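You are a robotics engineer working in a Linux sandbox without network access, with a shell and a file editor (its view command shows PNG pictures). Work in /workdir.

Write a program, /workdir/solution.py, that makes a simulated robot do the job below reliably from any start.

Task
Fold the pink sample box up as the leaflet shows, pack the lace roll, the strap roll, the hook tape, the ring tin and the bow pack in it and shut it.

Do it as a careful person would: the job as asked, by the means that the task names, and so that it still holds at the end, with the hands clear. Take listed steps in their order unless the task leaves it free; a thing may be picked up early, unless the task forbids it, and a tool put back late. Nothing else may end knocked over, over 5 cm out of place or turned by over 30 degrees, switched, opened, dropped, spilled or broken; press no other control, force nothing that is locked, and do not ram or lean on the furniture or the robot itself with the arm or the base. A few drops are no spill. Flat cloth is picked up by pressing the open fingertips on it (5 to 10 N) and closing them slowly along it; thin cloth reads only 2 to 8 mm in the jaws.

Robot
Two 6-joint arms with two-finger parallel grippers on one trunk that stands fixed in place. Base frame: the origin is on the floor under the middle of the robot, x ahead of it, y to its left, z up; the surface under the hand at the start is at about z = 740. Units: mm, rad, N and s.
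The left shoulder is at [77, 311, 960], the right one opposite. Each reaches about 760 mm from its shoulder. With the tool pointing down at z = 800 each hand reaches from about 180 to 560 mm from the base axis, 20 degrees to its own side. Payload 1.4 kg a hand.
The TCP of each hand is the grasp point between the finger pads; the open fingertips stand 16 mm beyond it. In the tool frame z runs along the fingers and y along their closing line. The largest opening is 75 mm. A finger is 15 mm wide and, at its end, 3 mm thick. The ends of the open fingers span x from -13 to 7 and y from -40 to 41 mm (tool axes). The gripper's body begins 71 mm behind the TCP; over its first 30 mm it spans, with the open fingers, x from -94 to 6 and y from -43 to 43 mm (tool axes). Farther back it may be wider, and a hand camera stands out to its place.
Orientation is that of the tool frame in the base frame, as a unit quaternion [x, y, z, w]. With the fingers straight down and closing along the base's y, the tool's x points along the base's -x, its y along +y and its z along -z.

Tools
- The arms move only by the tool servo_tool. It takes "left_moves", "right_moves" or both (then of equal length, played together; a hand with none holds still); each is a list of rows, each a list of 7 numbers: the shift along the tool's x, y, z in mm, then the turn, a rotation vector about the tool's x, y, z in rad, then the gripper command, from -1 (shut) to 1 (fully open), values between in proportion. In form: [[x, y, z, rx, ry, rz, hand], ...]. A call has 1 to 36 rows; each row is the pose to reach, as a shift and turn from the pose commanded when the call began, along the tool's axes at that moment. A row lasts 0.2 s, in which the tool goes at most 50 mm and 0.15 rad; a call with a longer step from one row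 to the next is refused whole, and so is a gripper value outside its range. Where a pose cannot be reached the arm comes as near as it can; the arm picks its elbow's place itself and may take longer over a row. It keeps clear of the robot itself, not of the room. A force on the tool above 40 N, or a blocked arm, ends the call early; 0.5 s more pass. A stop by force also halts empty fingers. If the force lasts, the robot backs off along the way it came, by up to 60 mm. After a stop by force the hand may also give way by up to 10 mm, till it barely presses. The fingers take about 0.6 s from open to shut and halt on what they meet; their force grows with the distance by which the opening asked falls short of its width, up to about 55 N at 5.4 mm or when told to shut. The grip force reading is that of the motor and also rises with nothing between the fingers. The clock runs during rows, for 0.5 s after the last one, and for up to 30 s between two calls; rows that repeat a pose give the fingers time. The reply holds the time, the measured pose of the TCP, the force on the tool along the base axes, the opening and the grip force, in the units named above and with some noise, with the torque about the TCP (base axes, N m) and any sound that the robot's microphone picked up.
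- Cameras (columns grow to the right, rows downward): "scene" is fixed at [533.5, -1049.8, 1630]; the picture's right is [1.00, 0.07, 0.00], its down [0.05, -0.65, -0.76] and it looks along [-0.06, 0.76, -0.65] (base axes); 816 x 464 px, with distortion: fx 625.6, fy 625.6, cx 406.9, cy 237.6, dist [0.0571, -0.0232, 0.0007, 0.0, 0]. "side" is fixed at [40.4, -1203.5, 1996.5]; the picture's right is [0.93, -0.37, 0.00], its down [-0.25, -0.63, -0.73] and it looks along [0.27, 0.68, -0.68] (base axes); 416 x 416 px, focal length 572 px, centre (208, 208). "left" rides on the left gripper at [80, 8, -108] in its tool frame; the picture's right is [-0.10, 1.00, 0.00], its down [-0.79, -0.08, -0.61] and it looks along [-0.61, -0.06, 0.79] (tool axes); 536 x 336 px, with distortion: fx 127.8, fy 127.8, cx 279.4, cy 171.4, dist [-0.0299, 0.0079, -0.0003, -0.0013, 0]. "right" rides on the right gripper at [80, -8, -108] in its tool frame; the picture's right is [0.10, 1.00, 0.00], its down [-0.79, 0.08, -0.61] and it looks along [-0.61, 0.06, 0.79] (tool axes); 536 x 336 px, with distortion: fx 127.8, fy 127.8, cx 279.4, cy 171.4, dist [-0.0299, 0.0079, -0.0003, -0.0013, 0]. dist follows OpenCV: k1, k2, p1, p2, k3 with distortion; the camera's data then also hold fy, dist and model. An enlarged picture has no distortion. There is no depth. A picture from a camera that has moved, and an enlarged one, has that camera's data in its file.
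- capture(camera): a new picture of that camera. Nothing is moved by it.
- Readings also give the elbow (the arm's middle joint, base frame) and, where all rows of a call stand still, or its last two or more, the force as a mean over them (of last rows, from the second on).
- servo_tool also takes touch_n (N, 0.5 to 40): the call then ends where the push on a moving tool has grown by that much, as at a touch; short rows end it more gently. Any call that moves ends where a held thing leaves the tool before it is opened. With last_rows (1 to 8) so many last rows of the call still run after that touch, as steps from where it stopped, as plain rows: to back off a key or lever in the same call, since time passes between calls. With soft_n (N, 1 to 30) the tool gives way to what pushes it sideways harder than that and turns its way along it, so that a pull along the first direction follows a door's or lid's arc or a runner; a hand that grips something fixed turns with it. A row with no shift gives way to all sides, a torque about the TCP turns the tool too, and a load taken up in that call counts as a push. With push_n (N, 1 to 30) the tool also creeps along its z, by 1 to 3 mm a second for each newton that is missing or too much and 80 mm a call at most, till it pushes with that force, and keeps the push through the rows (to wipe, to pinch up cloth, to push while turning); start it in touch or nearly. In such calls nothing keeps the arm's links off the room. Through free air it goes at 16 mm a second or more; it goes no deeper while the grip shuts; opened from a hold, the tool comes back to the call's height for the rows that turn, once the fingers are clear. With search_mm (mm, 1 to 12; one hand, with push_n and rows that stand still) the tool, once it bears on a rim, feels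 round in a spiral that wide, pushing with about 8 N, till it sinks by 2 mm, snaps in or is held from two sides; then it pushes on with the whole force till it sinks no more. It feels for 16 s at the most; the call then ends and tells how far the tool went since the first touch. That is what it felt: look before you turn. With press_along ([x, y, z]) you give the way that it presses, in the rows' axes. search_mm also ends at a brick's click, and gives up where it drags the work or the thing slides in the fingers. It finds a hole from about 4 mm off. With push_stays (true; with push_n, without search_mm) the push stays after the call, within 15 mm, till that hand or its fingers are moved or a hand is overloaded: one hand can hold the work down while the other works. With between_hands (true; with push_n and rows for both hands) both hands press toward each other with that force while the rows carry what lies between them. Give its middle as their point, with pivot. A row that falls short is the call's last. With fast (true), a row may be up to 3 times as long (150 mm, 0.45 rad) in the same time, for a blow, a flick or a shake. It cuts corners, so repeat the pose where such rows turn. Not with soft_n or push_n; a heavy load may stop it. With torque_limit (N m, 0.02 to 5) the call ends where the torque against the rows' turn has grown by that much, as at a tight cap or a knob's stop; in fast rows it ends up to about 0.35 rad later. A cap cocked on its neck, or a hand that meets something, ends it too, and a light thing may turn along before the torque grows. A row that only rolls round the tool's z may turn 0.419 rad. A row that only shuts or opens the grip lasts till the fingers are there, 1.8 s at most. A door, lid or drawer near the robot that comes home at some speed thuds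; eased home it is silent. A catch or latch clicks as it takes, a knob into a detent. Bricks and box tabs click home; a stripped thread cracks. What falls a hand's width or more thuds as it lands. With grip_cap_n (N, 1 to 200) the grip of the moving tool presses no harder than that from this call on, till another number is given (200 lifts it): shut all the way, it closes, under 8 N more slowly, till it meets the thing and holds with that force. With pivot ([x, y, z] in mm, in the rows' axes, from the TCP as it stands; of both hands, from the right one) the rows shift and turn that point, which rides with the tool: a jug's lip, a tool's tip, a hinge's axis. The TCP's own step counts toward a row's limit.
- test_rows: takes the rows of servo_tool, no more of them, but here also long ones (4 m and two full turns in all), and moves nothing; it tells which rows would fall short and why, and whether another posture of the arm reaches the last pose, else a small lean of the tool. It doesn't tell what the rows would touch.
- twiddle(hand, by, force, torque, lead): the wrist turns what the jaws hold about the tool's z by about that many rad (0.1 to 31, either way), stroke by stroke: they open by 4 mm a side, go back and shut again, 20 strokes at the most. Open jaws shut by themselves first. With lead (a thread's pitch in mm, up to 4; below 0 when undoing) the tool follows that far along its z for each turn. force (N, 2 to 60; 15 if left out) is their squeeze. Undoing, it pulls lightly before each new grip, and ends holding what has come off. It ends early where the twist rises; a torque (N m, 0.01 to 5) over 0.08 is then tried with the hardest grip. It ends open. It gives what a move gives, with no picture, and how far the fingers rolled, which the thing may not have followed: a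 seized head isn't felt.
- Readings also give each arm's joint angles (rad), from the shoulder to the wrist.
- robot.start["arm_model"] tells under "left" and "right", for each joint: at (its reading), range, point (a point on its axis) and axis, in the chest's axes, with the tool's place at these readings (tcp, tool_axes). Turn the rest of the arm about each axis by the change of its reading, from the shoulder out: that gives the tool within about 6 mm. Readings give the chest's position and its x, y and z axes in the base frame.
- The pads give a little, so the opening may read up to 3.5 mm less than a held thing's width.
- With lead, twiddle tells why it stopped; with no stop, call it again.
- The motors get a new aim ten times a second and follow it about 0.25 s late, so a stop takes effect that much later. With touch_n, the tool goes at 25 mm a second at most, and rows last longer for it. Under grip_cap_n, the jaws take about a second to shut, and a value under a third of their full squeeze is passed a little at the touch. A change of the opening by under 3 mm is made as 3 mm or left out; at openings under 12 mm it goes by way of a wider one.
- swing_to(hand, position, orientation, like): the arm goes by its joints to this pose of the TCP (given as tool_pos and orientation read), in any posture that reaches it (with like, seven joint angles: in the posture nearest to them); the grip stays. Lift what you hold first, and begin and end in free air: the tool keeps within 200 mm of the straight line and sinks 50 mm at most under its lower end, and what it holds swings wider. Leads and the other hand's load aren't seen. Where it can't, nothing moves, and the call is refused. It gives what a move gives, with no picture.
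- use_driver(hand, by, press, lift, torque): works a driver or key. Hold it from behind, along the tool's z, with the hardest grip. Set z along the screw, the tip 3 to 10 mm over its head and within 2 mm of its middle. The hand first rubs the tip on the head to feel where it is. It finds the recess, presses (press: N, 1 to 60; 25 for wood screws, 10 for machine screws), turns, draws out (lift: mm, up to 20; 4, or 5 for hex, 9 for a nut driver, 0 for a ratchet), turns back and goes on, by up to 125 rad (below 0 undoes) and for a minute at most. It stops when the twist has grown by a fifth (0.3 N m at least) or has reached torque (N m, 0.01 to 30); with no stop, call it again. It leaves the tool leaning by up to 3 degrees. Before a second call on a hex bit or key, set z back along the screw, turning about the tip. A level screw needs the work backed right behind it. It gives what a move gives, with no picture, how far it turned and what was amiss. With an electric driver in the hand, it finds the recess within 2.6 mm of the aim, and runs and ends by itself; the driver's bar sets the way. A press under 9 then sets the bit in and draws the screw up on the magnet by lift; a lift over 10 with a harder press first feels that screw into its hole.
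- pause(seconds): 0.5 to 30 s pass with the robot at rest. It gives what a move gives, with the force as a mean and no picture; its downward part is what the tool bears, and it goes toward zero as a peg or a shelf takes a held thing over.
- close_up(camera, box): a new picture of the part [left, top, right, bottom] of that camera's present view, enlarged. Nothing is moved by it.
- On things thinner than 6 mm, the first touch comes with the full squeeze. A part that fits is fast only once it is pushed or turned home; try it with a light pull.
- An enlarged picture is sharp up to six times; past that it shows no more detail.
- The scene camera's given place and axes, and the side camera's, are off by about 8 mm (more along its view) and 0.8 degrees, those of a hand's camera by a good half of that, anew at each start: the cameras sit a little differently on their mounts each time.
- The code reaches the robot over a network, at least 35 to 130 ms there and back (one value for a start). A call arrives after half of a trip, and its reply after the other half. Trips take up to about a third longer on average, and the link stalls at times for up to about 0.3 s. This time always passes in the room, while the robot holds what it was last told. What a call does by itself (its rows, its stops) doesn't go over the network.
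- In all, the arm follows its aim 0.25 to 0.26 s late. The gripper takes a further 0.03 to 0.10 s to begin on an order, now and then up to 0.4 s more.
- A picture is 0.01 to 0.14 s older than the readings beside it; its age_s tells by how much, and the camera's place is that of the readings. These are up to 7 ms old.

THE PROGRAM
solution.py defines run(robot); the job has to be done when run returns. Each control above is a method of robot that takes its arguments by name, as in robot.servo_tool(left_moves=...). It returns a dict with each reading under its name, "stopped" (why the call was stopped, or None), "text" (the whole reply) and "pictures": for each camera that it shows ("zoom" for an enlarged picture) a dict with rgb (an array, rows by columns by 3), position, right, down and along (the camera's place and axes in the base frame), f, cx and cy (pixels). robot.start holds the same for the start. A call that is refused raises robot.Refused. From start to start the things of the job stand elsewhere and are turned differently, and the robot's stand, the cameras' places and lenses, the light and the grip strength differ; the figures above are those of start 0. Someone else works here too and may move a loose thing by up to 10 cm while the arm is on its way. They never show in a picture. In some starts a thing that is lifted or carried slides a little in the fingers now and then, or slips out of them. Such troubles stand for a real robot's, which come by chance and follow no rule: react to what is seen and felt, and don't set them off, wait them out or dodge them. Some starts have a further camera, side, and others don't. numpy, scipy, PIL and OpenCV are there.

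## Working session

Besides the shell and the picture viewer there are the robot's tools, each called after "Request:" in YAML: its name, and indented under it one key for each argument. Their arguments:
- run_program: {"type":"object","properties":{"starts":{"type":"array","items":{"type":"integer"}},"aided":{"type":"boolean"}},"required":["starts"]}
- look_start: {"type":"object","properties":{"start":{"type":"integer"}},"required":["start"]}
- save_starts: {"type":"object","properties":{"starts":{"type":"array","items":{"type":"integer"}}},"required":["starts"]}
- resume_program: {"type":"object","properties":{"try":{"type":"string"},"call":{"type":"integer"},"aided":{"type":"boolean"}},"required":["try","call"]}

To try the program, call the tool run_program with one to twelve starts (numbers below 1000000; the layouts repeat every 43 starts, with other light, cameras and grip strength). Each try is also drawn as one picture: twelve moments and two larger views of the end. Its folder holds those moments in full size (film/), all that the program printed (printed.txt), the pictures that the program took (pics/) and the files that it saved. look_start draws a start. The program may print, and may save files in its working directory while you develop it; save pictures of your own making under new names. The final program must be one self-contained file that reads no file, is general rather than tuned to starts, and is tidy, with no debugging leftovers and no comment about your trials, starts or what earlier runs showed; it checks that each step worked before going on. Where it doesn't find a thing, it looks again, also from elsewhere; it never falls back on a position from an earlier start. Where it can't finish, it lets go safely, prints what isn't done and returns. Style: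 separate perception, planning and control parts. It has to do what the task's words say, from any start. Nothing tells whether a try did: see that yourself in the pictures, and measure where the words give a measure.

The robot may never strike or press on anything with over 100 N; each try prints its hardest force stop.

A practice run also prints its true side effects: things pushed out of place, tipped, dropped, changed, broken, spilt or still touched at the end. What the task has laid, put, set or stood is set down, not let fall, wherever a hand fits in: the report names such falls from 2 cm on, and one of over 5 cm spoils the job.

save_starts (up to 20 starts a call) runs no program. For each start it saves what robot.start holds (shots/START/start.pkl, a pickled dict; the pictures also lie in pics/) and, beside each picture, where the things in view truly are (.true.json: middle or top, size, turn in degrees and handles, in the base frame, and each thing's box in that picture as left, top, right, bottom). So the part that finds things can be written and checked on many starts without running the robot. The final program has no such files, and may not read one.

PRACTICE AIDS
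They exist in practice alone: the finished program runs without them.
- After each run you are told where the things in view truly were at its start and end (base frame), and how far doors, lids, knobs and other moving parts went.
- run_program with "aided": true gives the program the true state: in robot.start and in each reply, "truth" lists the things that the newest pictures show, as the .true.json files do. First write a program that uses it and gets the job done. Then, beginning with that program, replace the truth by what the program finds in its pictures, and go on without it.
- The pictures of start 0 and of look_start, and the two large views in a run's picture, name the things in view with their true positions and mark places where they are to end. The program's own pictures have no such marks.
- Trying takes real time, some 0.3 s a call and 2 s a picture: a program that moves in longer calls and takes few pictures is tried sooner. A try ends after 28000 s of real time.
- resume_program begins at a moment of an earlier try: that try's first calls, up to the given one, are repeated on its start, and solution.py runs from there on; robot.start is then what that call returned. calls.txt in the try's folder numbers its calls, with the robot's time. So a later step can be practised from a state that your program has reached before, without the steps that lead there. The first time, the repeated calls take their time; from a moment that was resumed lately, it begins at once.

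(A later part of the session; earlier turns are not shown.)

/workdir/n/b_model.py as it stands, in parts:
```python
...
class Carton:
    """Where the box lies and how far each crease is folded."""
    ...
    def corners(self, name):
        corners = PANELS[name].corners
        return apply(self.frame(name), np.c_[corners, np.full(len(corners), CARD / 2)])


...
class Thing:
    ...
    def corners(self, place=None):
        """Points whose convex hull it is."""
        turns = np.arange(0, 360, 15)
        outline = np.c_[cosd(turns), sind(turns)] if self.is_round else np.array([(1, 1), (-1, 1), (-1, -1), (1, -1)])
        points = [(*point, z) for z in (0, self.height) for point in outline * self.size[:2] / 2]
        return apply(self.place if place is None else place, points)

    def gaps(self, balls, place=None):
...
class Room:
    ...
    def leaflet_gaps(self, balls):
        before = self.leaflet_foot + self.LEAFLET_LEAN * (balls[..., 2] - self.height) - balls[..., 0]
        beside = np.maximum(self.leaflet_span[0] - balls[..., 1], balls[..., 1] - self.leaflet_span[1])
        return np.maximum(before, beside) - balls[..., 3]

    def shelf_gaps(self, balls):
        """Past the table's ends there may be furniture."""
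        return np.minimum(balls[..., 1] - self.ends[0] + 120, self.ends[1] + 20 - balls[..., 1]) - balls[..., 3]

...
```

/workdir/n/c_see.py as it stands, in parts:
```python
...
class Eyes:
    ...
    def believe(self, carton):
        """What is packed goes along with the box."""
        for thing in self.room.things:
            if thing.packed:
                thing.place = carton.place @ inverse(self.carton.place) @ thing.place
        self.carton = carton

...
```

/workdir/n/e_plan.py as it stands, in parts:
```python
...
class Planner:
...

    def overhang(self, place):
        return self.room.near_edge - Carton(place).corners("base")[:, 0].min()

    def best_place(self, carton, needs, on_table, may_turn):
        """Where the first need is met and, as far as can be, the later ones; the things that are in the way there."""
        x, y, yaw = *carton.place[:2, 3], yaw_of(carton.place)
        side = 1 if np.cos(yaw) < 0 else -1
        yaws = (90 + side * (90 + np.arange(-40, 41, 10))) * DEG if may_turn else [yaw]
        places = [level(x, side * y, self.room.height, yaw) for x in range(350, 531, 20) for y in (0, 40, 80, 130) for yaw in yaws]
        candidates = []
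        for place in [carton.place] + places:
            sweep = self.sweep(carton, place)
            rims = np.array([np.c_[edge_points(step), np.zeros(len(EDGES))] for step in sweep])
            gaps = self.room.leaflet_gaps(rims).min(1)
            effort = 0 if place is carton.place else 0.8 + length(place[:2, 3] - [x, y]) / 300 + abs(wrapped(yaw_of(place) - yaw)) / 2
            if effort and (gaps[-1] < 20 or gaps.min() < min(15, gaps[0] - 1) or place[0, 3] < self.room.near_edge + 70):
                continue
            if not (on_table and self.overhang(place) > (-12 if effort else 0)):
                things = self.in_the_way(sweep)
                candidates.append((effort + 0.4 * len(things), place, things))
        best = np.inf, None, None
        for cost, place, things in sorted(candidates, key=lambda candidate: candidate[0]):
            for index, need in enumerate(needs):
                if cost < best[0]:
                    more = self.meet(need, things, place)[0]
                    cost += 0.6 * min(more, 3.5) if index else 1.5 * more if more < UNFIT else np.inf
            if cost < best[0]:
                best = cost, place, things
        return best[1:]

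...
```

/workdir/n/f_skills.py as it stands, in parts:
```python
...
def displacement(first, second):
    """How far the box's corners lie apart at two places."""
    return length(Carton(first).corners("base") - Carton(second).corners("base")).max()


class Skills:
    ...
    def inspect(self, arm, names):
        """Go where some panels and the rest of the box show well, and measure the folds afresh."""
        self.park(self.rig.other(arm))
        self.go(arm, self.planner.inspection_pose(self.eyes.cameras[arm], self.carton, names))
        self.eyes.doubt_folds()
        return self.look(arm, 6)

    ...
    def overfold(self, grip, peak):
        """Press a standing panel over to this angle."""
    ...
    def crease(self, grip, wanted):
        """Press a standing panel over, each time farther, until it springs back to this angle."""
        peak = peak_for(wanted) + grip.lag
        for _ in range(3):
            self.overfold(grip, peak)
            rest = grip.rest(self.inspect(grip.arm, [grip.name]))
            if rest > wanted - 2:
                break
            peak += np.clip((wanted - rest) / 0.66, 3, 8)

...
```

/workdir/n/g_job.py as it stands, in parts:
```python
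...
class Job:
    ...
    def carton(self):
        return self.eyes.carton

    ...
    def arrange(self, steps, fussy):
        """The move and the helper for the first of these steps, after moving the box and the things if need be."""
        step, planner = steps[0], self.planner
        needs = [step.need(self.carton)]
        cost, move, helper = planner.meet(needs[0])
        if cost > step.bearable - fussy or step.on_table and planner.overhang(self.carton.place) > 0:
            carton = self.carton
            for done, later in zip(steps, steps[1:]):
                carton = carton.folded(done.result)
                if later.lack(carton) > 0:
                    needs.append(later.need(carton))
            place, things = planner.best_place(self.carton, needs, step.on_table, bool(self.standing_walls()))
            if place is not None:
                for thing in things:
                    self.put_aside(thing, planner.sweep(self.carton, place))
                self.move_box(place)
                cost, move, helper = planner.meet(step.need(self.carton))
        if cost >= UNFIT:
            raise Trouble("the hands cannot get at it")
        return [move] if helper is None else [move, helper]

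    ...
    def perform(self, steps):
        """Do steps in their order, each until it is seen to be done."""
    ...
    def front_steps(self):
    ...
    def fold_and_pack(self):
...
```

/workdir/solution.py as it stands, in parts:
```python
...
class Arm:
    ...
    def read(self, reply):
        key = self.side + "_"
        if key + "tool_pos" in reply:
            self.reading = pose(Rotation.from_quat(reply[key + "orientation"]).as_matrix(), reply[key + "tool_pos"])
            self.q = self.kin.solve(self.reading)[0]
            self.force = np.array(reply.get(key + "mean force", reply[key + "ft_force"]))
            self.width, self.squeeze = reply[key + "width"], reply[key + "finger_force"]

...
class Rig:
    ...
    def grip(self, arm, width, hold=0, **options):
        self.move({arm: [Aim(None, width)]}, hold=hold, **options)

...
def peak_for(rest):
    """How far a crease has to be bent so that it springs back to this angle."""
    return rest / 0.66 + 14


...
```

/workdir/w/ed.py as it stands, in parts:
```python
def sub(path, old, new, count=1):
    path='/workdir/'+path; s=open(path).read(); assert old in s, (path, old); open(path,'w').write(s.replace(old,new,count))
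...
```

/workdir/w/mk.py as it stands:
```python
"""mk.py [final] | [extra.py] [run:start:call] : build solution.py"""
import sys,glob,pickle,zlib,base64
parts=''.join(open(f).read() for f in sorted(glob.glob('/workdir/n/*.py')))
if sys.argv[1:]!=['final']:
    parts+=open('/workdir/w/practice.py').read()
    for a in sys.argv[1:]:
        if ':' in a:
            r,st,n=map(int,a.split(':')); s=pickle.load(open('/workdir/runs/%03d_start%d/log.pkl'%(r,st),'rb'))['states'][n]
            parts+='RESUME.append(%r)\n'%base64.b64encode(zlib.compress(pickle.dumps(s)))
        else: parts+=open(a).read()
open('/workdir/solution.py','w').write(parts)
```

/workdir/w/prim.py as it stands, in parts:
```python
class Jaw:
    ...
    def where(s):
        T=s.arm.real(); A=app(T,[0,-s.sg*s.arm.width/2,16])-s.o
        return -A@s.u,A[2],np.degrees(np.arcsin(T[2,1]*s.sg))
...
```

```bash
cd /workdir; head -n 60 runs/069_start8/log.txt | cut -c1-220; cat runs/069_start8/calls.txt | sed -n 410,440p | cut -c1-200
```

```text
414/0s == state: creasing the right side
414/0s >> crease Overfold(l name=right side side=1 lean=0 along=0) 88 cost 0.7
417/736s  see l  0.96/132/0.04 (351 18 9) wt=12 iw=9 rs=79 rfe=80 rbe=86 ls=85 lfe=81 lbe=87 | err [ 0.6  2.7 -0.5] -0.1 wt:-11 iw:+8 rfe:+11 0.0s
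430/761s  see l  0.94/135/0.01 (317 14 8)  | err [2.5 4.4 0.9] -0.3 wt:-10 iw:+8 rfe:+10 0.1s
432/764s  see l  0.98/136/0.04 (315 13 8) rfe=74 | err [-0.   2.9  0.2] -0.6 wt:-10 iw:+8 rfe:+6 lfe:+2 0.0s
444/788s  see l  0.92/141/0.01 (278 12 5) ls=83 | err [3.2 4.5 1.2] 0.3 wt:-10 iw:+9 rfe:+5 0.1s
446/790s  see l  0.98/136/0.02 (276 10 4) rfe=71 | err [0.8 3.3 0.1] 0.1 wt:-10 iw:+8 rfe:+3 lfe:+3 0.0s
452/800s NOTE ['stopped in row 2 (left hand): the force on the tool passed its limit at 40 N (the readings are from after the stop); the commanded pose is now the measured one']
452/800s TROUBLE a move fell short: stopped in row 2 (left hand): the force on the tool passed its limit at 40 N (the
452/800s        450 l tip [50. -4.  4.] aim [50. -0.  3.] F [-1.  0. 21.] ask 75 w 74.6/0
452/800s        451 l tip [60. -6.  7.] aim [50. -0.  3.] F [ 6. -0. 17.] ask 45 w 46.4/6
452/800s        452 l tip [79. -5. 17.] aim [79. -5. 17.] F [ 2. -2. -2.] ask -5 w 41.6/0
461/811s NOTE ['heard: thud, thud']
462/811s  see l BAD 0.00/0/0.49 (482 -506 19) rs=86 | err [-121.5 -799.2    0. ] -82.9  0.2s
463/811s  see l BAD 0.00/0/0.52 (362 -507 -15) rs=86 | err [-251.5 -801.8    0. ] -117.9  0.2s
466/819s  see r BAD 0.01/0/0.99 (275 10 4) rs=88 | err [-338.  -282.9    0. ] -98.0  0.2s
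467/819s  see r BAD 0.02/3/1.04 (245 12 0)  | err [-368.4 -281.     0.2] -101.8  0.2s
476/828s  see l BAD 0.00/0/0.13 (790 -157 34) rs=86 | err [ 176.4 -451.1    0. ] -67.9  0.4s
476/828s  see r  0.69/28/0.10 (733 38 -27) rs=86 | err [ 120.  -255.5   -0.2] -129.8  0.3s
476/828s  things lace [-3.7 -3.6] 0.10; strap [ 2.1 -2.6] 0.77; hook [-1.2  1.8] 0.90; ring [-0.8 -2.4] 0.47; bow [-0.5  1.2] 1 0.85
484/833s  see l BAD 0.00/0/0.37 (146 108 -27)  | err [-467.2 -185.3    0. ] -129.8  0.1s
484/833s  see r BAD 0.23/38/0.38 (735 45 -26)  | err [ 121.8 -248.1    0.3] -129.5  0.1s
484/833s  things lace [-4.7 -4.6] 0.56
484/833s == state: creasing the left side
484/833s best_place from cost 396.5: (array([370., -40.]), -30) [] 1s
493/845s  see l BAD 0.00/0/1.47 (262 295 -47) ls=88 | err [-351.8    1.3    0. ] -149.8  0.2s
494/845s  see l BAD 0.00/0/0.91 (127 232 -22) ls=88 | err [-486.4  -61.5    0. ] -124.8  0.2s
497/854s  see r BAD 0.00/0/1.88 (483 282 2) ls=88 | err [-130.8  -11.8    0. ] -99.8  0.2s
498/854s  see r BAD 0.00/0/1.27 (708 -342 -52) ls=88 | err [  94.8 -636.7   -0. ] -154.8  0.2s
507/864s  see l BAD 0.18/15/0.18 (735 30 -28)  | err [ 122.  -263.6    0.1] -130.7  0.2s
507/864s  see r  0.69/27/0.11 (734 36 -26)  | err [ 120.3 -257.1   -0.1] -129.5  0.1s
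507/864s  things lace [-4.7 -4.6] 0.10; strap [ 1.1 -2.6] 0.78; hook [-1.2  2.8] 0.91; ring [ 0.7 -1.9] 0.47; bow [0.3 1. ] 1 0.86
515/868s  see l BAD 0.00/0/0.36 (146 90 -26)  | err [-466.9 -203.4    0. ] -129.5  0.1s
515/868s  see r BAD 0.24/39/0.37 (736 45 -26)  | err [ 122.8 -248.7    0.3] -129.1  0.1s
515/868s  things lace [-2.7 -3.6] 0.56
515/868s == state: creasing the left side
515/868s best_place from cost 402.1: (array([370.,   0.]), -30) [] 1s
524/880s  see l BAD 0.00/0/1.59 (258 292 -51) ls=88 | err [-355.   -1.    0.] -154.5  0.2s
525/880s  see l BAD 0.00/0/0.93 (133 226 -21) ls=88 | err [-480.1  -67.6    0. ] -124.5  0.2s
528/889s  see r BAD 0.00/0/1.81 (489 282 3) ls=88 | err [-124.5  -11.8   -0. ] -99.5  0.2s
529/889s  see r BAD 0.26/2/0.60 (260 176 -38) ls=88 | err [-353.6 -116.9    0.1] -141.3  0.2s
539/900s  see l BAD 0.19/16/0.19 (737 28 -27)  | err [ 123.3 -265.8    0.1] -130.6  0.2s
539/900s  see r  0.70/32/0.09 (735 38 -26) ls=88 | err [ 122.1 -255.4    0. ] -128.9  0.1s
539/900s  things lace [-2.7 -3.6] 0.10; strap [ 1.1 -2.6] 0.78; hook [-1.2  2.8] 0.90; ring [ 0.2 -2.4] 0.47; bow [-0.8  1.9] 1 0.89
547/904s  see l BAD 0.00/0/0.36 (148 224 -31)  | err [-465.   -69.2    0. ] -133.9  0.1s
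547/904s  see r BAD 0.25/38/0.39 (738 46 -26)  | err [ 124.9 -247.     0.3] -128.9  0.1s
547/904s  things lace [-2.7 -3.6] 0.55
547/904s == state: folding in the right front ear
547/904s best_place from cost 10.0: (array([410.,   0.]), -20) [] 48s
556/945s  see l BAD 0.00/0/1.56 (253 286 -51) rfe=88 | err [-360.6   -7.4    0. ] -153.9  0.2s
557/945s  see l BAD 0.00/0/0.93 (134 238 -21) rfe=88 | err [-479.6  -55.8    0. ] -123.9  0.2s
560/954s  see r BAD 0.00/0/1.73 (489 282 3) rfe=88 | err [-123.9  -11.7    0. ] -98.9  0.2s
561/954s  see r BAD 0.00/0/1.35 (709 -343 -51) rfe=88 | err [  95.4 -637.4   -0. ] -153.9  0.2s
571/965s  see l BAD 0.18/14/0.19 (738 30 -27) rfe=88 | err [ 124.5 -263.7    0.1] -130.1  0.2s
571/965s  see r  0.71/30/0.08 (738 38 -26) rfe=88 | err [ 124.4 -255.     0. ] -128.7  0.1s
571/965s  things lace [-2.7 -3.6] 0.10; strap [ 1.1 -2.6] 0.78; hook [-1.2  2.8] 0.91; ring [ 0.7 -2.9] 0.47; bow [0.  0.7] 1 0.88
579/969s  see l BAD 0.00/0/0.36 (149 236 -31)  | err [-464.8  -57.3    0. ] -133.7  0.1s
579/969s  see r BAD 0.26/38/0.37 (740 48 -25)  | err [ 127.  -245.8    0.3] -128.4  0.1s
579/969s  things lace [-2.7 -3.6] 0.55
579/969s == state: locking the front wall
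410 724.0 s servo_tool
411 726.8 s servo_tool
412 726.9 s close_up
413 727.8 s servo_tool
414 728.8 s servo_tool
415 732.2 s servo_tool
416 736.4 s servo_tool
417 736.5 s close_up
418 738.0 s servo_tool
419 739.4 s servo_tool
420 740.6 s servo_tool
421 743.2 s servo_tool
422 746.0 s servo_tool
423 751.0 s servo_tool
424 754.4 s servo_tool
425 755.6 s servo_tool
426 757.8 s servo_tool
427 758.6 s servo_tool
428 759.6 s servo_tool
429 761.7 s servo_tool
430 761.8 s close_up
431 764.1 s servo_tool
432 764.2 s close_up
433 765.7 s servo_tool
434 767.1 s servo_tool
435 769.5 s servo_tool
436 772.6 s servo_tool
437 777.6 s servo_tool
438 781.0 s servo_tool
439 782.2 s servo_tool
440 784.4 s servo_tool
```

View /workdir/runs/069_start8/film.png

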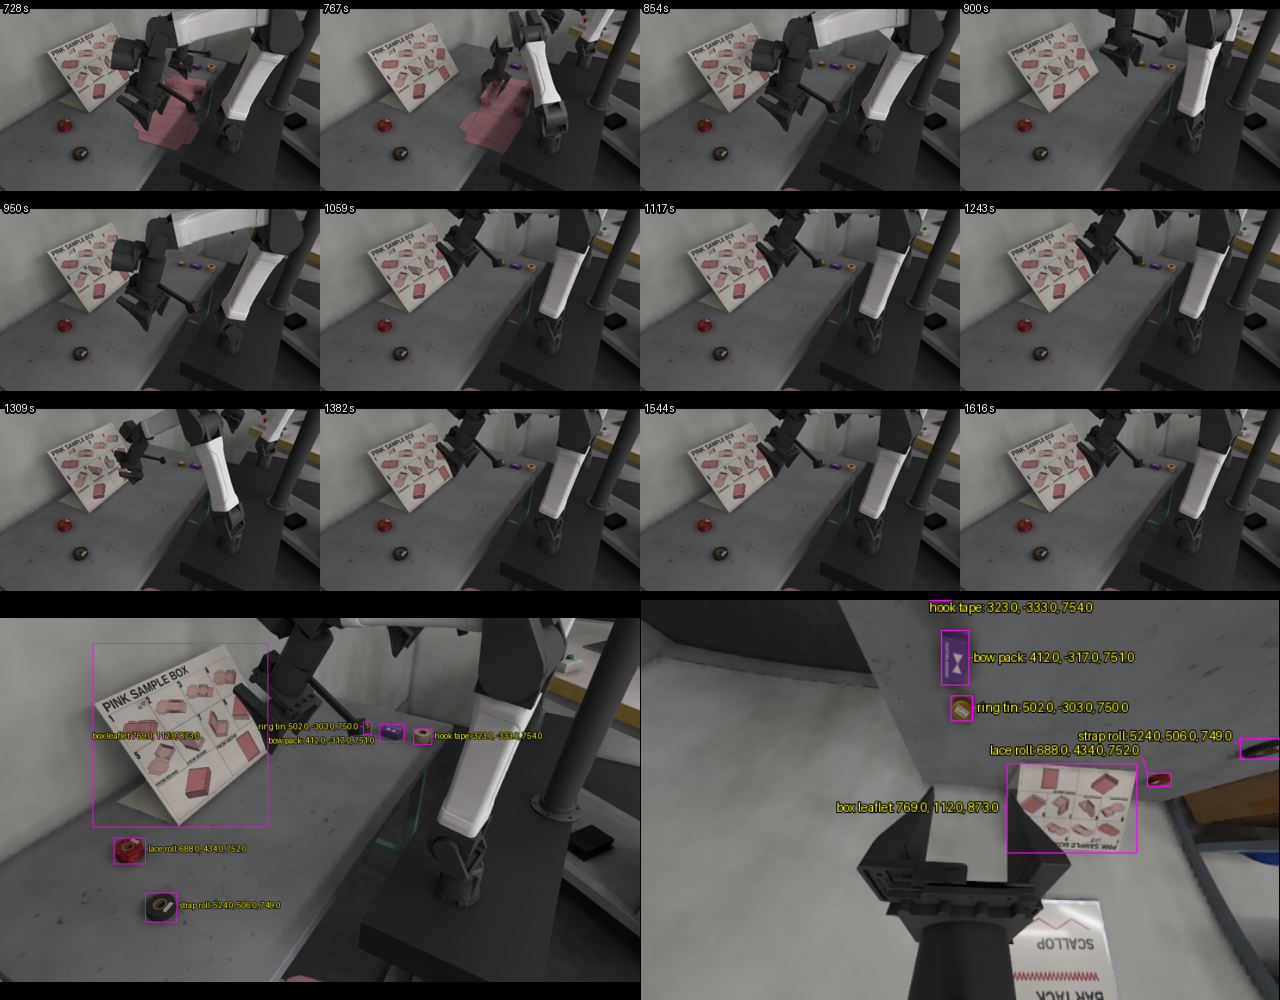

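```bash
cd /workdir; grep -n "^class \|^def \|    def " n/c_see.py; sed -n '/^class Eyes/,/def find_room/p' n/c_see.py
```

```text
12:def gripper_parts(width):
21:class Camera:
24:    def __init__(self, picture, arm):
31:    def put(self, tool):
35:    def project(self, points):
40:    def rays(self, pixels):
44:    def in_clear_field(self, points):
50:    def box_around(self, points):
60:class View(Camera):
63:    def __init__(self, picture, arm):
71:    def renew(self):
82:    def balance(self):
88:    def without(self, things):
97:    def cover(self, corners, margin):
105:    def cover_balls(self, balls):
110:    def sample(self, image, pixels):
117:    def from_above(self, image, points):
122:def plane_grid(xs, ys, height):
126:def match(scores, template):
132:def disc(radius):
136:def with_rim(shape, width):
145:def cut_edges():
167:def hangs_on(name, crease):
174:def edge_points(carton):
178:def cast_rays(carton, origin, rays):
193:class EdgeMatches:
198:    def __init__(self, view, carton, pivot, reach):
211:        def across(steps):
238:    def assign(self, change, spread):
245:class Fit:
248:    def __init__(self, view, prior, doubt, pivot, wide_search=True):
256:    def carton(self):
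261:    def refine(self, rounds=((4, 3, 2), (2, 1.5, 1.2))):
279:    def stray_pixels(self):
288:    def good(self):
292:    def clean(self):
296:def likely_places(view, carton, height, turns):
321:def likeness(view, thing, grid):
336:def silhouette(thing, place, eye, cell):
347:def find_thing(view, thing, xs, ys, floor):
369:def find_rim(views, grid):
390:def find_table(views, room):
404:def find_leaflet(views, room, middle):
430:class Calibration:
436:    def __init__(self, arms, height):
441:    def add(self, fit):
461:    def set(self, values):
466:    def misses(self, values, places):
480:    def solve(self):
484:        def residuals(x):
493:    def blank(self):
502:class Eyes:
503:    def __init__(self, rig):
511:    def shoot(self, arm, points=None, box=None):
526:    def scan(self, arm):
532:    def sight_blank(self, view):
548:    def expect(self, outcomes, spread):
554:    def doubt_folds(self):
559:    def believe(self, carton):
566:    def track(self, view, drift):
571:        def best_fit(place, drift):
587:    def spot(self, view, thing, reach=None):
601:    def find_room(self, views):
606:    def find_things(self, views, reach=None):
class Eyes:
    def __init__(self, rig):
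        self.rig, self.room, self.carton = rig, Room(), None
        self.room.ends = min(-560, rig.arms[1].reading[1, 3] - 40), max(560, rig.arms[0].reading[1, 3] + 110)
        self.cameras = {arm: Camera(rig.robot.start["pictures"][arm.side], arm) for arm in rig.arms}
        self.calibration = Calibration(rig.arms, self.room.height)
        self.spreads = np.full(len(NAMES), 0.6)         # how uncertain each fold is
        self.outcomes = [{}]

    def shoot(self, arm, points=None, box=None):
        """A view from the hand at rest: the whole of it, or enlarged around some points or to a part."""
        camera, other = self.cameras[arm].put(arm.true()), self.rig.other(arm)
        box = box or ([0, 0, *camera.shape[::-1]] if points is None else camera.box_around(points))
        for _ in range(3):
            before = arm.q
            picture = self.rig.call("close_up", camera=arm.side, box=box)["pictures"]["zoom"]
            if np.abs(arm.q - before).max() < 0.0015:
                break
        view = View(picture, arm)
        view.cover_balls(other.kin.balls(other.kin.solve(other.true())[0], BODY_BALLS))
        for part in gripper_parts(other.width):
            view.cover(apply(other.true(), part), 5)
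        return view

    def scan(self, arm):
        """The whole view, and both halves of its clear part enlarged."""
        rows, columns = self.cameras[arm].shape
        return [self.shoot(arm)] + [self.shoot(arm, box=[int(left * columns), 0, int((left + 0.56) * columns), int(0.56 * rows)])
                                    for left in (0, 0.44)]

    def sight_blank(self, view):
        """Find the flat blank in a view and calibrate the arm on it."""
        doubt = np.r_[[3 * DEG] * 3, [15] * 3, [0.05] * len(NAMES)]
        guess = self.carton or Carton(level(430, 60, self.room.height, 0))
        fits = [Fit(view, guess, doubt, view.tool[:3, 3]).refine()] if self.carton else []
        if not (fits and fits[0].clean):
            turns = range(-40, 41, 4) if self.carton else range(0, 360, 4)
            fits += [Fit(view, Carton(place), doubt, view.tool[:3, 3]).refine()
                     for place in likely_places(view, guess, self.room.height, turns)]
        fit = max(fits, key=lambda fit: fit.score)
        if fit.good:
            self.calibration.add(fit)
            self.carton = Carton(self.calibration.blank)
            self.room.height = self.carton.place[2, 3]
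        return fit.good

    def expect(self, outcomes, spread):
        """The folds should now be about as in one of these outcomes, the likeliest first, or else as they were."""
        self.outcomes = [{name: outcome.get(name, self.carton.folds[name]) for other in outcomes for name in other}
                         for outcome in [*outcomes, {}]]
        self.spreads[[NAMES.index(name) for name in self.outcomes[0]]] = spread

    def doubt_folds(self):
        """Leave every crease that has been bent, or that hangs on one, open to a fresh measurement."""
        bent = np.abs(list(self.carton.folds.values())) > 4
        self.spreads = np.maximum(self.spreads, 4 * TURNED_BY[:, bent].any(1))

    def believe(self, carton):
        """What is packed goes along with the box."""
        for thing in self.room.things:
            if thing.packed:
                thing.place = carton.place @ inverse(self.carton.place) @ thing.place
        self.carton = carton

    def track(self, view, drift):
        """Fit the carton to a view; it may have shifted by about `drift`. False if it is not found there."""
        view, place = view.without(self.room.things), self.carton.place
        place = level(*place[:2, 3], self.room.height, yaw_of(place))

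        def best_fit(place, drift):
            doubt = np.r_[0.4 * DEG, 0.4 * DEG, drift * DEG / 3, drift, drift, 1.2, self.spreads]
            return max((Fit(view, self.carton.folded(outcome).placed(place), doubt, place[:3, 3], wide_search)
                        for outcome in self.outcomes for wide_search in (False, True)), key=lambda fit: fit.score).refine()

        fit = best_fit(place, drift)
        if not fit.clean:
            places = likely_places(view, fit.carton.placed(place), self.room.height, range(-30, 31, 5))
            fit = max([fit] + [best_fit(place, 9) for place in places[:2]], key=lambda other: other.score + 8 * (other is fit))
        self.fit = fit
        if fit.good:
            self.believe(fit.carton)
            touched = np.abs(list(self.carton.folds.values())) > 4
            self.spreads, self.outcomes = np.hypot(np.sqrt(np.diag(fit.covariance)[6:]), np.where(touched, 1.2, 0.3)), [{}]
        return fit.good

    def spot(self, view, thing, reach=None):
        """How well a thing is seen, and where: within `reach` of where it was, or anywhere on the table."""
        room = self.room
        xs, ys, floor = (room.near_edge, room.near_edge + 560), (room.ends[0] + 15, room.ends[1] - 15), room.height
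        if reach and thing.place is not None:
            x, y, floor = thing.place[:3, 3]
            xs, ys = (x - reach, x + reach), (y - reach, y + reach)
        view = view.without(other for other in room.things if other is not thing and other.seen)
        view.cover([(room.leaflet_foot + room.LEAFLET_LEAN * up, y, room.height + up) for y in room.leaflet_span for up in (0, 250)], 2)
        score, place = find_thing(view, thing, xs, ys, floor)
        if thing.place is not None and place[:3, 0] @ thing.place[:3, 0] < 0:
            place = place @ level(0, 0, 0, np.pi)
        return score, place

    def find_room(self, views):
```

```bash
cd /workdir; for i in 1 4 5 7 9 10 11 12 13 14 15 16 17 18 19; do echo "-- $i: $(grep -cE '>> draw|>> drag' w/mocks/$i.txt) moves, $(grep -c '>> transfer' w/mocks/$i.txt) transfers, maxcost $(grep -oE 'cost [0-9.]+' <(grep '>>' w/mocks/$i.txt) | cut -d' ' -f2 | sort -n | tail -3 | tr '\n' ' ')"; grep -E "REACH|TROUBLE|cpu|Trouble" w/mocks/$i.txt | cut -c1-150; done
```

```text
-- 1: 4 moves, 8 transfers, maxcost 2.3 2.3 2.4 
cpu 60.54780602455139 calls 792 looks 91
-- 4: 4 moves, 8 transfers, maxcost 2.3 2.7 2.8 
cpu 62.28187847137451 calls 790 looks 91
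-- 5: 4 moves, 8 transfers, maxcost 3.1 4.0 4.2 
cpu 87.74443221092224 calls 795 looks 91
-- 7: 6 moves, 6 transfers, maxcost 2.2 2.3 2.5 
cpu 192.96049690246582 calls 773 looks 94
-- 9: 2 moves, 6 transfers, maxcost 1.3 2.1 2.5 
Trouble: the hands cannot get it into the box
-- 10: 3 moves, 8 transfers, maxcost 2.2 2.3 2.5 
cpu 103.90879464149475 calls 766 looks 89
-- 11: 5 moves, 8 transfers, maxcost 1.8 2.3 2.4 
cpu 42.52923035621643 calls 805 looks 93
-- 12: 4 moves, 8 transfers, maxcost 2.2 2.3 3.4 
cpu 154.2236931324005 calls 782 looks 91
-- 13: 2 moves, 6 transfers, maxcost 2.0 2.1 2.4 
Trouble: the hands cannot get it into the box
-- 14: 5 moves, 6 transfers, maxcost 1.5 2.2 2.3 
cpu 122.66809892654419 calls 753 looks 93
-- 15: 4 moves, 6 transfers, maxcost 1.7 2.3 2.3 
cpu 138.35997319221497 calls 734 looks 91
-- 16: 4 moves, 7 transfers, maxcost 2.0 2.0 2.5 
Trouble: the hands cannot get it into the box
-- 17: 4 moves, 6 transfers, maxcost 2.2 2.3 2.4 
cpu 77.64734935760498 calls 742 looks 91
-- 18: 7 moves, 6 transfers, maxcost 0.9 2.0 2.7 
Trouble: the hands cannot get it into the box
-- 19: 5 moves, 8 transfers, maxcost 2.3 2.5 3.5 
cpu 69.51148581504822 calls 793 looks 93
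```

```bash
cd /workdir; cat > /tmp/e1.py <<'EOF'
import sys; sys.path.insert(0,'/workdir/w')
from ed import *
sub('n/c_see.py','''        self.fit = fit
        if fit.good:
            self.believe(fit.carton)''','''        self.fit = fit
        found = fit.good and self.room.has_room_for(fit.carton)
        if found:
            self.believe(fit.carton)''')
sub('n/c_see.py','''np.where(touched, 1.2, 0.3)), [{}]
        return fit.good''','''np.where(touched, 1.2, 0.3)), [{}]
        return found''')
sub('n/b_model.py','''    def shelf_gaps(self, balls):''','''    def has_room_for(self, carton):
        """Whether the box can be there at all, unlike its likenesses on the leaflet."""
        return carton.place[0, 3] > self.near_edge - 10 and self.leaflet_gaps(np.pad(carton.corners("base"), ((0, 0), (0, 1)))).min() > -30

    def shelf_gaps(self, balls):''')
sub('n/f_skills.py','''        peak = peak_for(wanted) + grip.lag
        for _ in range(3):
            self.overfold(grip, peak)
            rest = grip.rest(self.inspect(grip.arm, [grip.name]))
            if rest > wanted - 2:
                break''','''        peak, start = peak_for(wanted) + grip.lag, self.carton
        for _ in range(3):
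            self.overfold(grip, peak)
            rest = grip.rest(self.inspect(grip.arm, [grip.name]))
            if rest > wanted - 2 or displacement(start.place, self.carton.place) > 18:
                break''')
sub('n/e_plan.py','''    def overhang(self, place):
        return self.room.near_edge - Carton(place).corners("base")[:, 0].min()
''','''    def overhang(self, place, on_table):
        """By how much the box is too near the table's edge: with its base, if all that has to lie on it, else with its middle."""
        return self.room.near_edge - (Carton(place).corners("base")[:, 0].min() if on_table else place[0, 3] - 55)
''')
sub('n/e_plan.py','''gaps.min() < min(15, gaps[0] - 1) or place[0, 3] < self.room.near_edge + 70):
                continue
            if not (on_table and self.overhang(place) > (-12 if effort else 0)):''','''gaps.min() < min(15, gaps[0] - 1)):
                continue
            if self.overhang(place, on_table) <= (-15 if effort else 0):''')
sub('n/g_job.py','''or step.on_table and planner.overhang(self.carton.place) > 0:''','''or planner.overhang(self.carton.place, step.on_table) > 0:''')
EOF
python3 /tmp/e1.py
cat > w/from_lock.py <<'EOF'
def main(job):
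    if job.carton.folds['front wall'] < 80: job.perform(job.front_steps()[-2:])
    job.side_steps = job.front_steps = list
    if job.carton.folds['back wall'] > 8: job.wing_steps = list
    job.fold_and_pack()
EOF
python3 w/mk.py w/from_lock.py 61:8:414 61:0:399; python3 -c "
import ast;ast.parse(open('solution.py').read())"; for i in 9 13 16 18; do echo "-- $i"; grep -E "transfer|best_place|stand_lid" w/mocks/$i.txt | tail -n 8| cut -c1-150; done
```

```text
-- 9
237/477s >> transfer Grasp(r lean=0 turn=180) Grasp(r lean=0 turn=180) cost 0.5 [ 338. -356.] -> [ 430. -465.] [149. 414.]
441/875s best_place from cost 13.1: (array([490.,   0.]), 160) [] 5s
575/1147s >> stand_lid LidPush(r name=back wall side=-1 lean=0 along=0) Hold(l lean=0 spot=(-20, -20) turn=30 tilt=25) cost 2.1
594/1190s >> transfer Grasp(l lean=0 turn=80) Grasp(l lean=0 turn=40) cost 0.0 [533. 262.] -> [426. -14.] [55. 35.]
614/1222s >> transfer Grasp(l lean=-24 turn=160) Grasp(l lean=-24 turn=260) cost 1.0 [636. 362.] -> [449.  48.] [ 55. -31.]
632/1253s >> transfer Grasp(r lean=0 turn=0) Grasp(r lean=0 turn=160) cost 0.3 [ 326. -462.] -> [530. -52.] [-55.  35.]
652/1299s >> transfer Grasp(r lean=-24 turn=0) Grasp(r lean=-24 turn=0) cost 0.6 [ 567. -388.] -> [489.  -2.] [0. 2.]
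672/1338s >> transfer Grasp(r lean=0 turn=180) Grasp(r lean=0 turn=180) cost 0.4 [ 430. -465.] -> [310.  45.] [185.  19.]
-- 13
216/433s >> transfer Grasp(r lean=0 turn=0) Grasp(r lean=0 turn=60) cost 0.7 [ 483. -189.] -> [ 400. -465.] [-262.  465.]
235/466s >> transfer Grasp(r lean=0 turn=0) Grasp(r lean=0 turn=60) cost 0.5 [ 447. -298.] -> [ 310. -465.] [-187.  515.]
453/908s best_place from cost 27.6: (array([490.,  40.]), 150) [] 5s
596/1190s >> stand_lid LidPush(r name=back wall side=-1 lean=-8 along=0) Hold(l lean=0 spot=(-20, -20) turn=30 tilt=25) cost 2.1
614/1231s >> transfer Grasp(l lean=0 turn=0) Grasp(l lean=0 turn=20) cost 0.0 [530. 325.] -> [425.  37.] [55. 35.]
634/1263s >> transfer Grasp(l lean=0 turn=0) Grasp(l lean=0 turn=300) cost 0.2 [476. 478.] -> [458.  94.] [ 55. -31.]
652/1293s >> transfer Grasp(r lean=-24 turn=60) Grasp(r lean=-24 turn=20) cost 0.6 [ 400. -465.] -> [520. -18.] [-55.  35.]
672/1336s >> transfer Grasp(r lean=-24 turn=60) Grasp(r lean=-24 turn=20) cost 0.6 [ 310. -465.] -> [489.  38.] [0. 2.]
-- 16
444/882s >> transfer Grasp(r lean=0 turn=0) Grasp(r lean=0 turn=60) cost 0.4 [ 462. -288.] -> [ 460. -435.] [-19. 526.]
597/1187s >> stand_lid LidPush(r name=back wall side=-1 lean=-16 along=25) Hold(l lean=0 spot=(-20, -20) turn=90 tilt=0) cost 2.0
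616/1229s >> transfer Grasp(l lean=0 turn=20) Grasp(l lean=0 turn=20) cost 0.0 [413. 350.] -> [426.  26.] [55. 35.]
636/1265s >> transfer Grasp(l lean=-43 turn=280) Grasp(l lean=-43 turn=80) cost 1.9 [689. 398.] -> [310.  45.] [171.  57.]
654/1296s >> transfer Grasp(l lean=0 turn=180) Grasp(l lean=0 turn=300) cost 0.2 [310.  45.] -> [449.  88.] [ 55. -31.]
672/1326s >> transfer Grasp(r lean=-24 turn=80) Grasp(r lean=-24 turn=20) cost 0.6 [ 460. -435.] -> [530. -12.] [-55.  35.]
692/1367s >> transfer Grasp(r lean=-24 turn=0) Grasp(r lean=-24 turn=20) cost 0.6 [ 564. -313.] -> [489.  38.] [0. 2.]
711/1406s >> transfer Grasp(r lean=0 turn=180) Grasp(r lean=0 turn=180) cost 0.7 [ 320. -401.] -> [310.  75.] [181.  29.]
-- 18
286/549s best_place from cost 10.0: (array([390.,  40.]), 170) [] 38s
495/966s best_place from cost 15.3: (array([490.,  40.]), 160) [] 4s
629/1238s >> stand_lid LidPush(r name=back wall side=-1 lean=-16 along=25) Hold(l lean=0 spot=(-20, -20) turn=90 tilt=0) cost 2.0
648/1279s >> transfer Grasp(l lean=0 turn=120) Grasp(l lean=0 turn=20) cost 0.0 [310. 495.] -> [426.  26.] [55. 35.]
668/1316s >> transfer Grasp(l lean=0 turn=60) Grasp(l lean=0 turn=300) cost 0.2 [411. 455.] -> [449.  88.] [ 55. -31.]
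686/1346s >> transfer Grasp(r lean=-24 turn=160) Grasp(r lean=-24 turn=20) cost 0.6 [ 359. -376.] -> [530. -12.] [-55.  35.]
706/1388s >> transfer Grasp(r lean=-24 turn=140) Grasp(r lean=-24 turn=20) cost 0.6 [ 571. -268.] -> [489.  38.] [0. 2.]
725/1426s >> transfer Grasp(r lean=0 turn=0) Grasp(r lean=0 turn=180) cost 0.7 [ 438. -396.] -> [310.  75.] [181.  29.]
```

Request:
resume_program:
  try: "061_start8"
  call: 414
  aided: true

```text
start 8: the program ran to its end; ended at 1461 s after 469 calls; force stops 0; side effects: none; picture: runs/070_start8/film.png
truly, at the start (base frame, mm): pink sample box middle [437.0, 170.0, 741.0], turned 17.0 degrees; lace roll middle [688.0, 434.0, 752.0], turned 0.0 degrees; pink sample box inside top [436.0, 172.0, 743.0], turned 17.0 degrees; strap roll middle [524.0, 506.0, 749.0], turned -83.0 degrees; hook tape middle [338.0, -212.0, 754.0], turned -118.0 degrees; ring tin middle [365.0, -137.0, 750.0], turned -81.0 degrees; bow pack middle [412.0, -317.0, 751.0], turned -5.0 degrees; pink sample box left back ear middle [288.0, 232.0, 741.0], turned to 0.0 degrees (shut 90.0, open 0.0); pink sample box left side middle [318.0, 133.0, 741.0], turned to 0.0 degrees (shut 90.0, open 0.0); pink sample box back wall middle [406.0, 270.0, 741.0], turned to -0.0 degrees (shut 90.0, open 0.0); pink sample box left front ear middle [350.0, 31.0, 741.0], turned to -0.0 degrees (shut 90.0, open 0.0); pink sample box left lid wing middle [266.0, 333.0, 741.0], turned to 0.0 degrees (shut 90.0, open 0.0); pink sample box lid middle [376.0, 364.0, 741.0], turned to -0.0 degrees (shut 90.0, open 0.0); pink sample box front wall middle [468.0, 71.0, 741.0], turned to -0.0 degrees (shut 90.0, open 0.0); pink sample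 box right back ear middle [524.0, 306.0, 741.0], turned to 0.0 degrees (shut 90.0, open 0.0); pink sample box wall top middle [476.0, 46.0, 741.0], turned to -0.0 degrees (shut 90.0, open 0.0)
truly, at the end (base frame, mm): pink sample box middle [499.0, -28.0, 741.0], turned 17.0 degrees; lace roll middle [688.0, 434.0, 752.0], turned 0.0 degrees; pink sample box inside top [498.0, -27.0, 743.0], turned 17.0 degrees; strap roll middle [524.0, 506.0, 749.0], turned -83.0 degrees; hook tape middle [323.0, -333.0, 754.0], turned -138.0 degrees; ring tin middle [502.0, -303.0, 750.0], turned -121.0 degrees; bow pack middle [412.0, -317.0, 751.0], turned -5.0 degrees; pink sample box lid flap middle [413.0, 246.0, 758.0], turned to 65.4 degrees (shut 90.0, open 0.0); pink sample box left lid wing middle [344.0, 140.0, 759.0], turned to 88.1 degrees (shut 90.0, open 0.0); pink sample box lid middle [438.0, 166.0, 742.0], turned to -0.0 degrees (shut 90.0, open 0.0); pink sample box left front ear middle [452.0, -125.0, 765.0], turned to 89.6 degrees (shut 90.0, open 0.0); pink sample box right lid wing middle [530.0, 198.0, 759.0], turned to 88.6 degrees (shut 90.0, open 0.0); pink sample box wall top middle [522.0, -103.0, 787.0], turned to 82.5 degrees (shut 90.0, open 0.0); pink sample box front wall middle [523.0, -106.0, 764.0], turned to 89.4 degrees (shut 90.0, open 0.0); pink sample box inner wall middle [521.0, -100.0, 765.0], turned to 96.5 degrees (shut 90.0, open 0.0); pink sample box left side middle [401.0, -59.0, 764.0], turned to 88.8 degrees (shut 90.0, open 0.0)
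truly, parts that move: pink sample box left back ear turns from 90 (shut) to 0 (open) degrees: 0 at the start, 0 to 86.8 on the way, 86.4 at the end; pink sample box left side turns from 90 (shut) to 0 (open) degrees: 0 at the start, 0 to 90.1 on the way, 88.8 at the end; pink sample box back wall turns from 90 (shut) to 0 (open) degrees: -0 at the start, -0.2 to 0.1 on the way, 0 at the end; pink sample box left front ear turns from 90 (shut) to 0 (open) degrees: -0 at the start, -0 to 102.8 on the way, 89.6 at the end; pink sample box left lid wing turns from 90 (shut) to 0 (open) degrees: 0 at the start, 0 to 154.4 on the way, 88.1 at the end; pink sample box lid turns from 90 (shut) to 0 (open) degrees: -0 at the start, -0.1 to 0.1 on the way, -0 at the end; pink sample box front wall turns from 90 (shut) to 0 (open) degrees: -0 at the start, -0 to 91.7 on the way, 89.4 at the end; pink sample box right back ear turns from 90 (shut) to 0 (open) degrees: 0 at the start, 0 to 86.5 on the way, 86.1 at the end
lifting the lid: the box is not as expected; trying again
lifting the lid: the box is not as expected; trying again
lifting the lid: the box is not as expected; trying again
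lifting the lid: the box is not as expected; trying again
lifting the lid: the box is not as expected; trying again
lifting the lid: the box is not as expected; trying again
883/1460s FAILED lifting the lid Trouble('it does not stay as it should')
```

```bash
cd /workdir; head -n 90 runs/070_start8/log.txt | cut -c1-200
```

```text
414/0s == state: locking the front wall
414/0s >> lock_front RollOver(r name=front wall side=-1 lean=-8 along=0) Hold(l lean=12 spot=(-20, 35) turn=240 tilt=0) cost 2.7
417/736s  see l  0.99/124/0.06 (353 15 9) wt=13 iw=10 rs=78 rfe=70 rbe=85 ls=85 lfe=81 lbe=86 | err [ 2.5 -0.3  0.4] -0.2 wt:-9 rfe:+2 0.0s
421/743s  see r  0.99/155/0.01 (351 17 9)  | err [0.6 1.9 0.7] -0.1 wt:-9 iw:+9 0.1s
435/770s  see r  0.98/146/0.01 (351 16 9) fw=87 wt=73 rfe=95 lfe=95 | err [ 0.1  1.  -1. ] -0.1 fw:-4 wt:+7 iw:-5 rs:-4 rfe:-13 lfe:-7 0.2s
445/787s NOTE ['heard: click, click']
448/791s  see r  1.00/123/0.00 (352 17 9) fw=90 wt=84 iw=96 rs=87 rfe=90 ls=90 lfe=90 | err [0.3 1.1 0.5] 0.1 wt:+3 iw:-2 lbe:-2 0.1s
457/804s  see r  0.99/190/0.01 (351 18 10)  | err [-0.9  2.  -0.5] 0.5  0.1s
457/804s == state: bending up the right lid wing
457/804s >> raise_panel Straddle(l name=right lid wing side=1 lean=12 along=0) 55 128 cost 0.8
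460/811s  see l  0.98/116/0.01 (351 20 9)  | err [-1.1  3.8  1.2] 0.1  0.0s
471/828s  see l  1.00/119/0.00 (353 20 9)  | err [0.7 4.3 0.6] 0.3 rlw:-3 0.1s
471/828s   stroke dip 3 sq 15 peak 128 None 59.8/10 27.5/0 true 1
481/846s  see l  1.00/123/0.00 (349 16 11) rlw=14 | err [0.8 4.3 0.7] -0.5  0.1s
481/846s   stroke dip 3 sq 16 peak 128 None 54.3/13 32.3/0 true 15
489/860s  see l  0.98/121/0.00 (344 11 12) rlw=29 | err [0.5 4.2 0.9] 0.1  0.1s
489/860s   stroke dip 2 sq 16 peak 128 None 57.4/11 37.6/5 true 30
498/876s  see l  0.99/121/0.00 (345 12 12) rlw=61 | err [1.2 4.8 0.6] 0.0  0.1s
498/876s   stroke dip 2 sq 16 peak 128 reached 49.3/6 22.2/0 22.0/0 true 61
502/882s  see l  0.93/129/0.01 (345 9 12) ls=87 | err [ 1.3  2.4 -0.1] -0.0  0.1s
502/882s == state: creasing the right lid wing
502/882s >> crease Overfold(l name=right lid wing side=1 lean=16 along=25) 89 cost 0.9
504/885s  see l  0.97/134/0.02 (344 10 12)  | err [0.6 3.  0.5] -0.2  0.0s
516/910s  see l  0.92/127/0.00 (346 9 12) rbe=88 rlw=89 | err [ 1.   2.4 -0.1] 0.0 rbe:+2 0.1s
516/910s == state: bending up the left lid wing
516/910s best_place from cost 37.9: (array([490.,   0.]), 20) [] 5s
516/910s >> draw Clasp(r name=front wall side=-1 lean=-10 along=0) cost 0.0
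519/921s  see r  0.95/128/0.03 (344 9 12) lbe=88 | err [-0.6  1.7  0.3] -0.3 ls:-3 lfe:+2 lbe:+2 0.0s
528/937s  see r  0.96/128/0.03 (491 -6 19) ls=85 | err [ 1.2 -0.2  0.7] -0.8 wt:+2 ls:-4 lfe:+3 lbe:+2 0.1s
528/937s >> raise_panel Straddle(l name=left lid wing side=-1 lean=0 along=-12.5) 55 128 cost 0.1
532/945s  see l  0.95/141/0.11 (490 -4 20)  | err [-0.2  2.1  0. ] -0.5 ls:-2 lfe:+3 lbe:+2 0.1s
543/963s  see l  0.98/125/0.03 (487 -7 20) ls=87 | err [-1.3  0.6  0.7] -0.4 lfe:+3 lbe:+2 0.1s
543/963s   stroke dip 3 sq 16 peak 128 reached 61.4/16 21.6/0 true 0
553/979s  see l  0.99/119/0.03 (484 -8 20)  | err [-1.2  1.2  0.8] -0.1 lfe:+3 lbe:+2 llw:-2 0.1s
553/979s   stroke dip 3 sq 18 peak 128 reached 60.9/17 19.8/0 true 3
563/996s  see l  1.00/128/0.03 (487 -9 19) llw=20 | err [-0.8  0.8  0.5] -0.3 lfe:+3 lbe:+2 0.1s
563/996s   stroke dip 3 sq 19 peak 128 None 59.4/17 38.5/5 true 20
572/1013s  see l  0.97/128/0.03 (492 -11 17) llw=35 | err [-1.5  1.4  0. ] -0.1 rs:-2 ls:-3 lfe:+3 lbe:+2 0.1s
572/1013s   stroke dip 2 sq 19 peak 128 None 57.9/16 33.4/5 30.6/17 true 33
583/1032s  see l  0.98/122/0.03 (492 -10 17) llw=67 | err [-0.2  2.2  0.4] 0.2 rs:-2 ls:-2 lfe:+3 lbe:+2 0.1s
583/1032s   stroke dip 2 sq 19 peak 128 reached 55.0/2 20.2/0 20.0/0 true 66
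587/1038s  see l  0.96/194/0.05 (492 -12 17)  | err [-0.1  0.2 -0.5] 0.2 rbe:+2 lbe:+2 0.1s
587/1038s == state: creasing the left lid wing
587/1038s >> crease Overfold(l name=left lid wing side=-1 lean=0 along=0) 89 cost 0.1
589/1042s  see l  1.02/129/0.04 (489 -11 17)  | err [-3.2  1.5 -0.1] -0.1 rbe:+2 lfe:+2 lbe:+2 0.0s
604/1073s  see l  0.97/193/0.04 (492 -12 18) llw=89 | err [ 0.7  1.2 -0.4] 0.3 rbe:+2 lbe:+2 0.2s
604/1073s == state: bending up the lid flap
604/1073s >> raise_panel Straddle(l name=lid flap side=1 lean=0 along=0) 56 101.87878787878788 cost 0.2
606/1075s  see l  0.98/147/0.02 (492 -12 18)  | err [ 1.   1.5 -0.6] 0.3 rbe:+2 0.1s
617/1093s  see l  0.98/126/0.02 (494 -15 18) lf=16 | err [ 2.2  1.  -0.1] 0.4 lf:+2 rbe:+2 lbe:+2 0.2s
617/1093s   stroke dip 3 sq 19 peak 102 reached 59.8/22 34.3/0 true 15
626/1110s  see l  0.98/125/0.02 (497 -24 18) fw=87 lf=26 | err [ 2.   1.1 -0.2] 0.4 rbe:+2 lbe:+2 0.2s
626/1110s   stroke dip 2 sq 19 peak 114 None 59.4/21 32.3/20 32.1/22 true 26
637/1130s  see l  0.98/128/0.02 (497 -24 18) lf=56 | err [ 2.1  1.  -0.4] 0.4 rbe:+2 lbe:+2 0.2s
637/1130s   stroke dip 2 sq 19 peak 114 reached 52.8/15 26.0/0 25.7/0 true 56
648/1150s  see l  0.99/127/0.02 (497 -23 18) iw=99 lf=65 | err [ 2.1  0.6 -0.4] -0.5 rbe:+2 lbe:+2 0.2s
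648/1150s   stroke dip 2 sq 19 peak 119 reached 46.9/0 23.1/0 22.9/0 true 66
652/1154s  see l  0.95/174/0.03 (496 -25 18)  | err [ 1.2 -0.4 -0.5] -0.7 lbe:+2 0.1s
652/1154s == state: lifting the lid
652/1154s >> crease_lid WingLift(l name=left lid wing side=-1 lean=-20 along=20.0 follow=0.5) Hold(r lean=12 spot=(0, 10) turn=90 tilt=0) cost 0.8
655/1161s  see r  0.98/110/0.16 (496 -22 17)  | err [1.2 1.7 0.3] -0.7 fw:-2 wt:+4 iw:+2 lfe:+3 0.1s
661/1171s  see l BAD 0.93/122/0.25 (494 -23 17)  | err [-1.1  1.1 -0.4] -0.9 fw:-2 wt:+4 iw:+2 0.1s
662/1171s  see l BAD 1.00/105/0.28 (494 -22 17)  | err [-1.5  1.8 -0.5] -0.9 fw:-2 wt:+4 iw:+2 0.1s
662/1171s TROUBLE the box is not as expected
662/1171s        658 r tip [-1. 10. 11.] aim [-0. 10. 11.] F [-5. -0.  1.] ask 60 w 59.6/0
662/1171s        659 r tip [ 1. 11.  6.] aim [-0. 10.  3.] F [-1.  0. 14.] ask 60 w 59.6/0
662/1171s        660 l tip [-100.  234.   84.] aim [-98. 236.  85.] F [ 4. -2. -0.] ask 30 w 30.1/0
671/1187s  see l  0.97/193/0.05 (499 -23 18) lfe=95 | err [ 0.4  0.2 -1. ] -0.5  0.1s
674/1193s  see r  0.91/151/0.04 (497 -21 18) fw=90 wt=87 | err [-1.2  2.3 -0.4] -0.3 wt:+4 iw:+2 lfe:+5 0.1s
683/1202s  see l  1.01/147/0.04 (495 -23 18)  | err [-2.7 -0.3  0.2] -0.6 wt:+4 lfe:+5 0.0s
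683/1202s  see r  0.96/121/0.05 (496 -22 17) rs=90 | err [-2.4  1.  -0. ] -0.9 wt:+4 lfe:+5 0.0s
683/1202s  things lace [-3.7 -3.6] 0.10; strap [ 2.1 -3.6] 0.79; hook [-1.2  2.8] 0.91; ring [-0.8 -2.4] 0.48; bow [-0.5  1.2] 1 0.88
691/1206s  see l  0.97/163/0.05 (498 -21 18)  | err [ 0.1  2.  -0.4] -0.3 wt:+4 iw:+2 lfe:+5 0.1s
691/1206s  see r  0.89/157/0.04 (497 -24 18)  | err [-1.4 -0.9 -0.2] -0.7 wt:+5 iw:+2 lfe:+5 0.1s
691/1206s  things lace [-3.7 -3.6] 0.56
691/1206s == state: lifting the lid
691/1206s >> crease_lid WingLift(l name=left lid wing side=-1 lean=-20 along=20.0 follow=0.5) Hold(r lean=12 spot=(0, 10) turn=90 tilt=0) cost 0.8
694/1213s  see r  0.99/113/0.14 (498 -21 18) rs=87 | err [0.2 2.3 0.7] -0.5 wt:+5 iw:+2 lfe:+5 0.1s
698/1220s  see l BAD 0.97/138/0.25 (497 -21 18)  | err [-1.   1.6 -0.3] -0.6 wt:+5 iw:+2 0.1s
699/1220s  see l BAD 0.99/105/0.26 (496 -21 18)  | err [-1.9  1.9 -0.3] -0.6 wt:+5 iw:+2 0.1s
699/1220s TROUBLE the box is not as expected
699/1220s        695 r tip [-1. 11. 10.] aim [-0. 10. 11.] F [-6. -0.  1.] ask 60 w 60.1/0
699/1220s        696 r tip [-0. 13.  6.] aim [-0. 10.  3.] F [ 2.  0. 14.] ask 60 w 60.1/0
699/1220s        697 l tip [-96. 235.  85.] aim [-98. 236.  84.] F [-0. -0.  1.] ask 30 w 31.0/0
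708/1236s  see l  0.96/191/0.05 (497 -23 18)  | err [ 1.1  1.  -0.6] -0.6  0.1s
711/1242s  see r  0.90/151/0.04 (496 -22 18)  | err [-0.5  1.7 -0.4] -0.6 wt:+5 iw:+2 lfe:+6 0.1s
720/1251s  see l  1.01/146/0.03 (494 -24 18)  | err [-1.8 -0.1  0.1] -0.6 wt:+5 lfe:+6 0.1s
720/1251s  see r  0.96/119/0.05 (494 -23 17) rlw=86 | err [-2.7  0.8 -0. ] -1.1 wt:+5 rlw:-2 lfe:+6 0.0s
720/1251s  things lace [-3.7 -3.6] 0.10; strap [ 1.1 -2.6] 0.78; hook [-1.2  2.8] 0.90; ring [-0.3 -2.9] 0.47; bow [0.3 1. ] 1 0.86
728/1255s  see l  0.98/163/0.05 (496 -22 18)  | err [ 0.2  2.4 -0.5] -0.4 wt:+5 iw:+3 lfe:+7 0.1s
```

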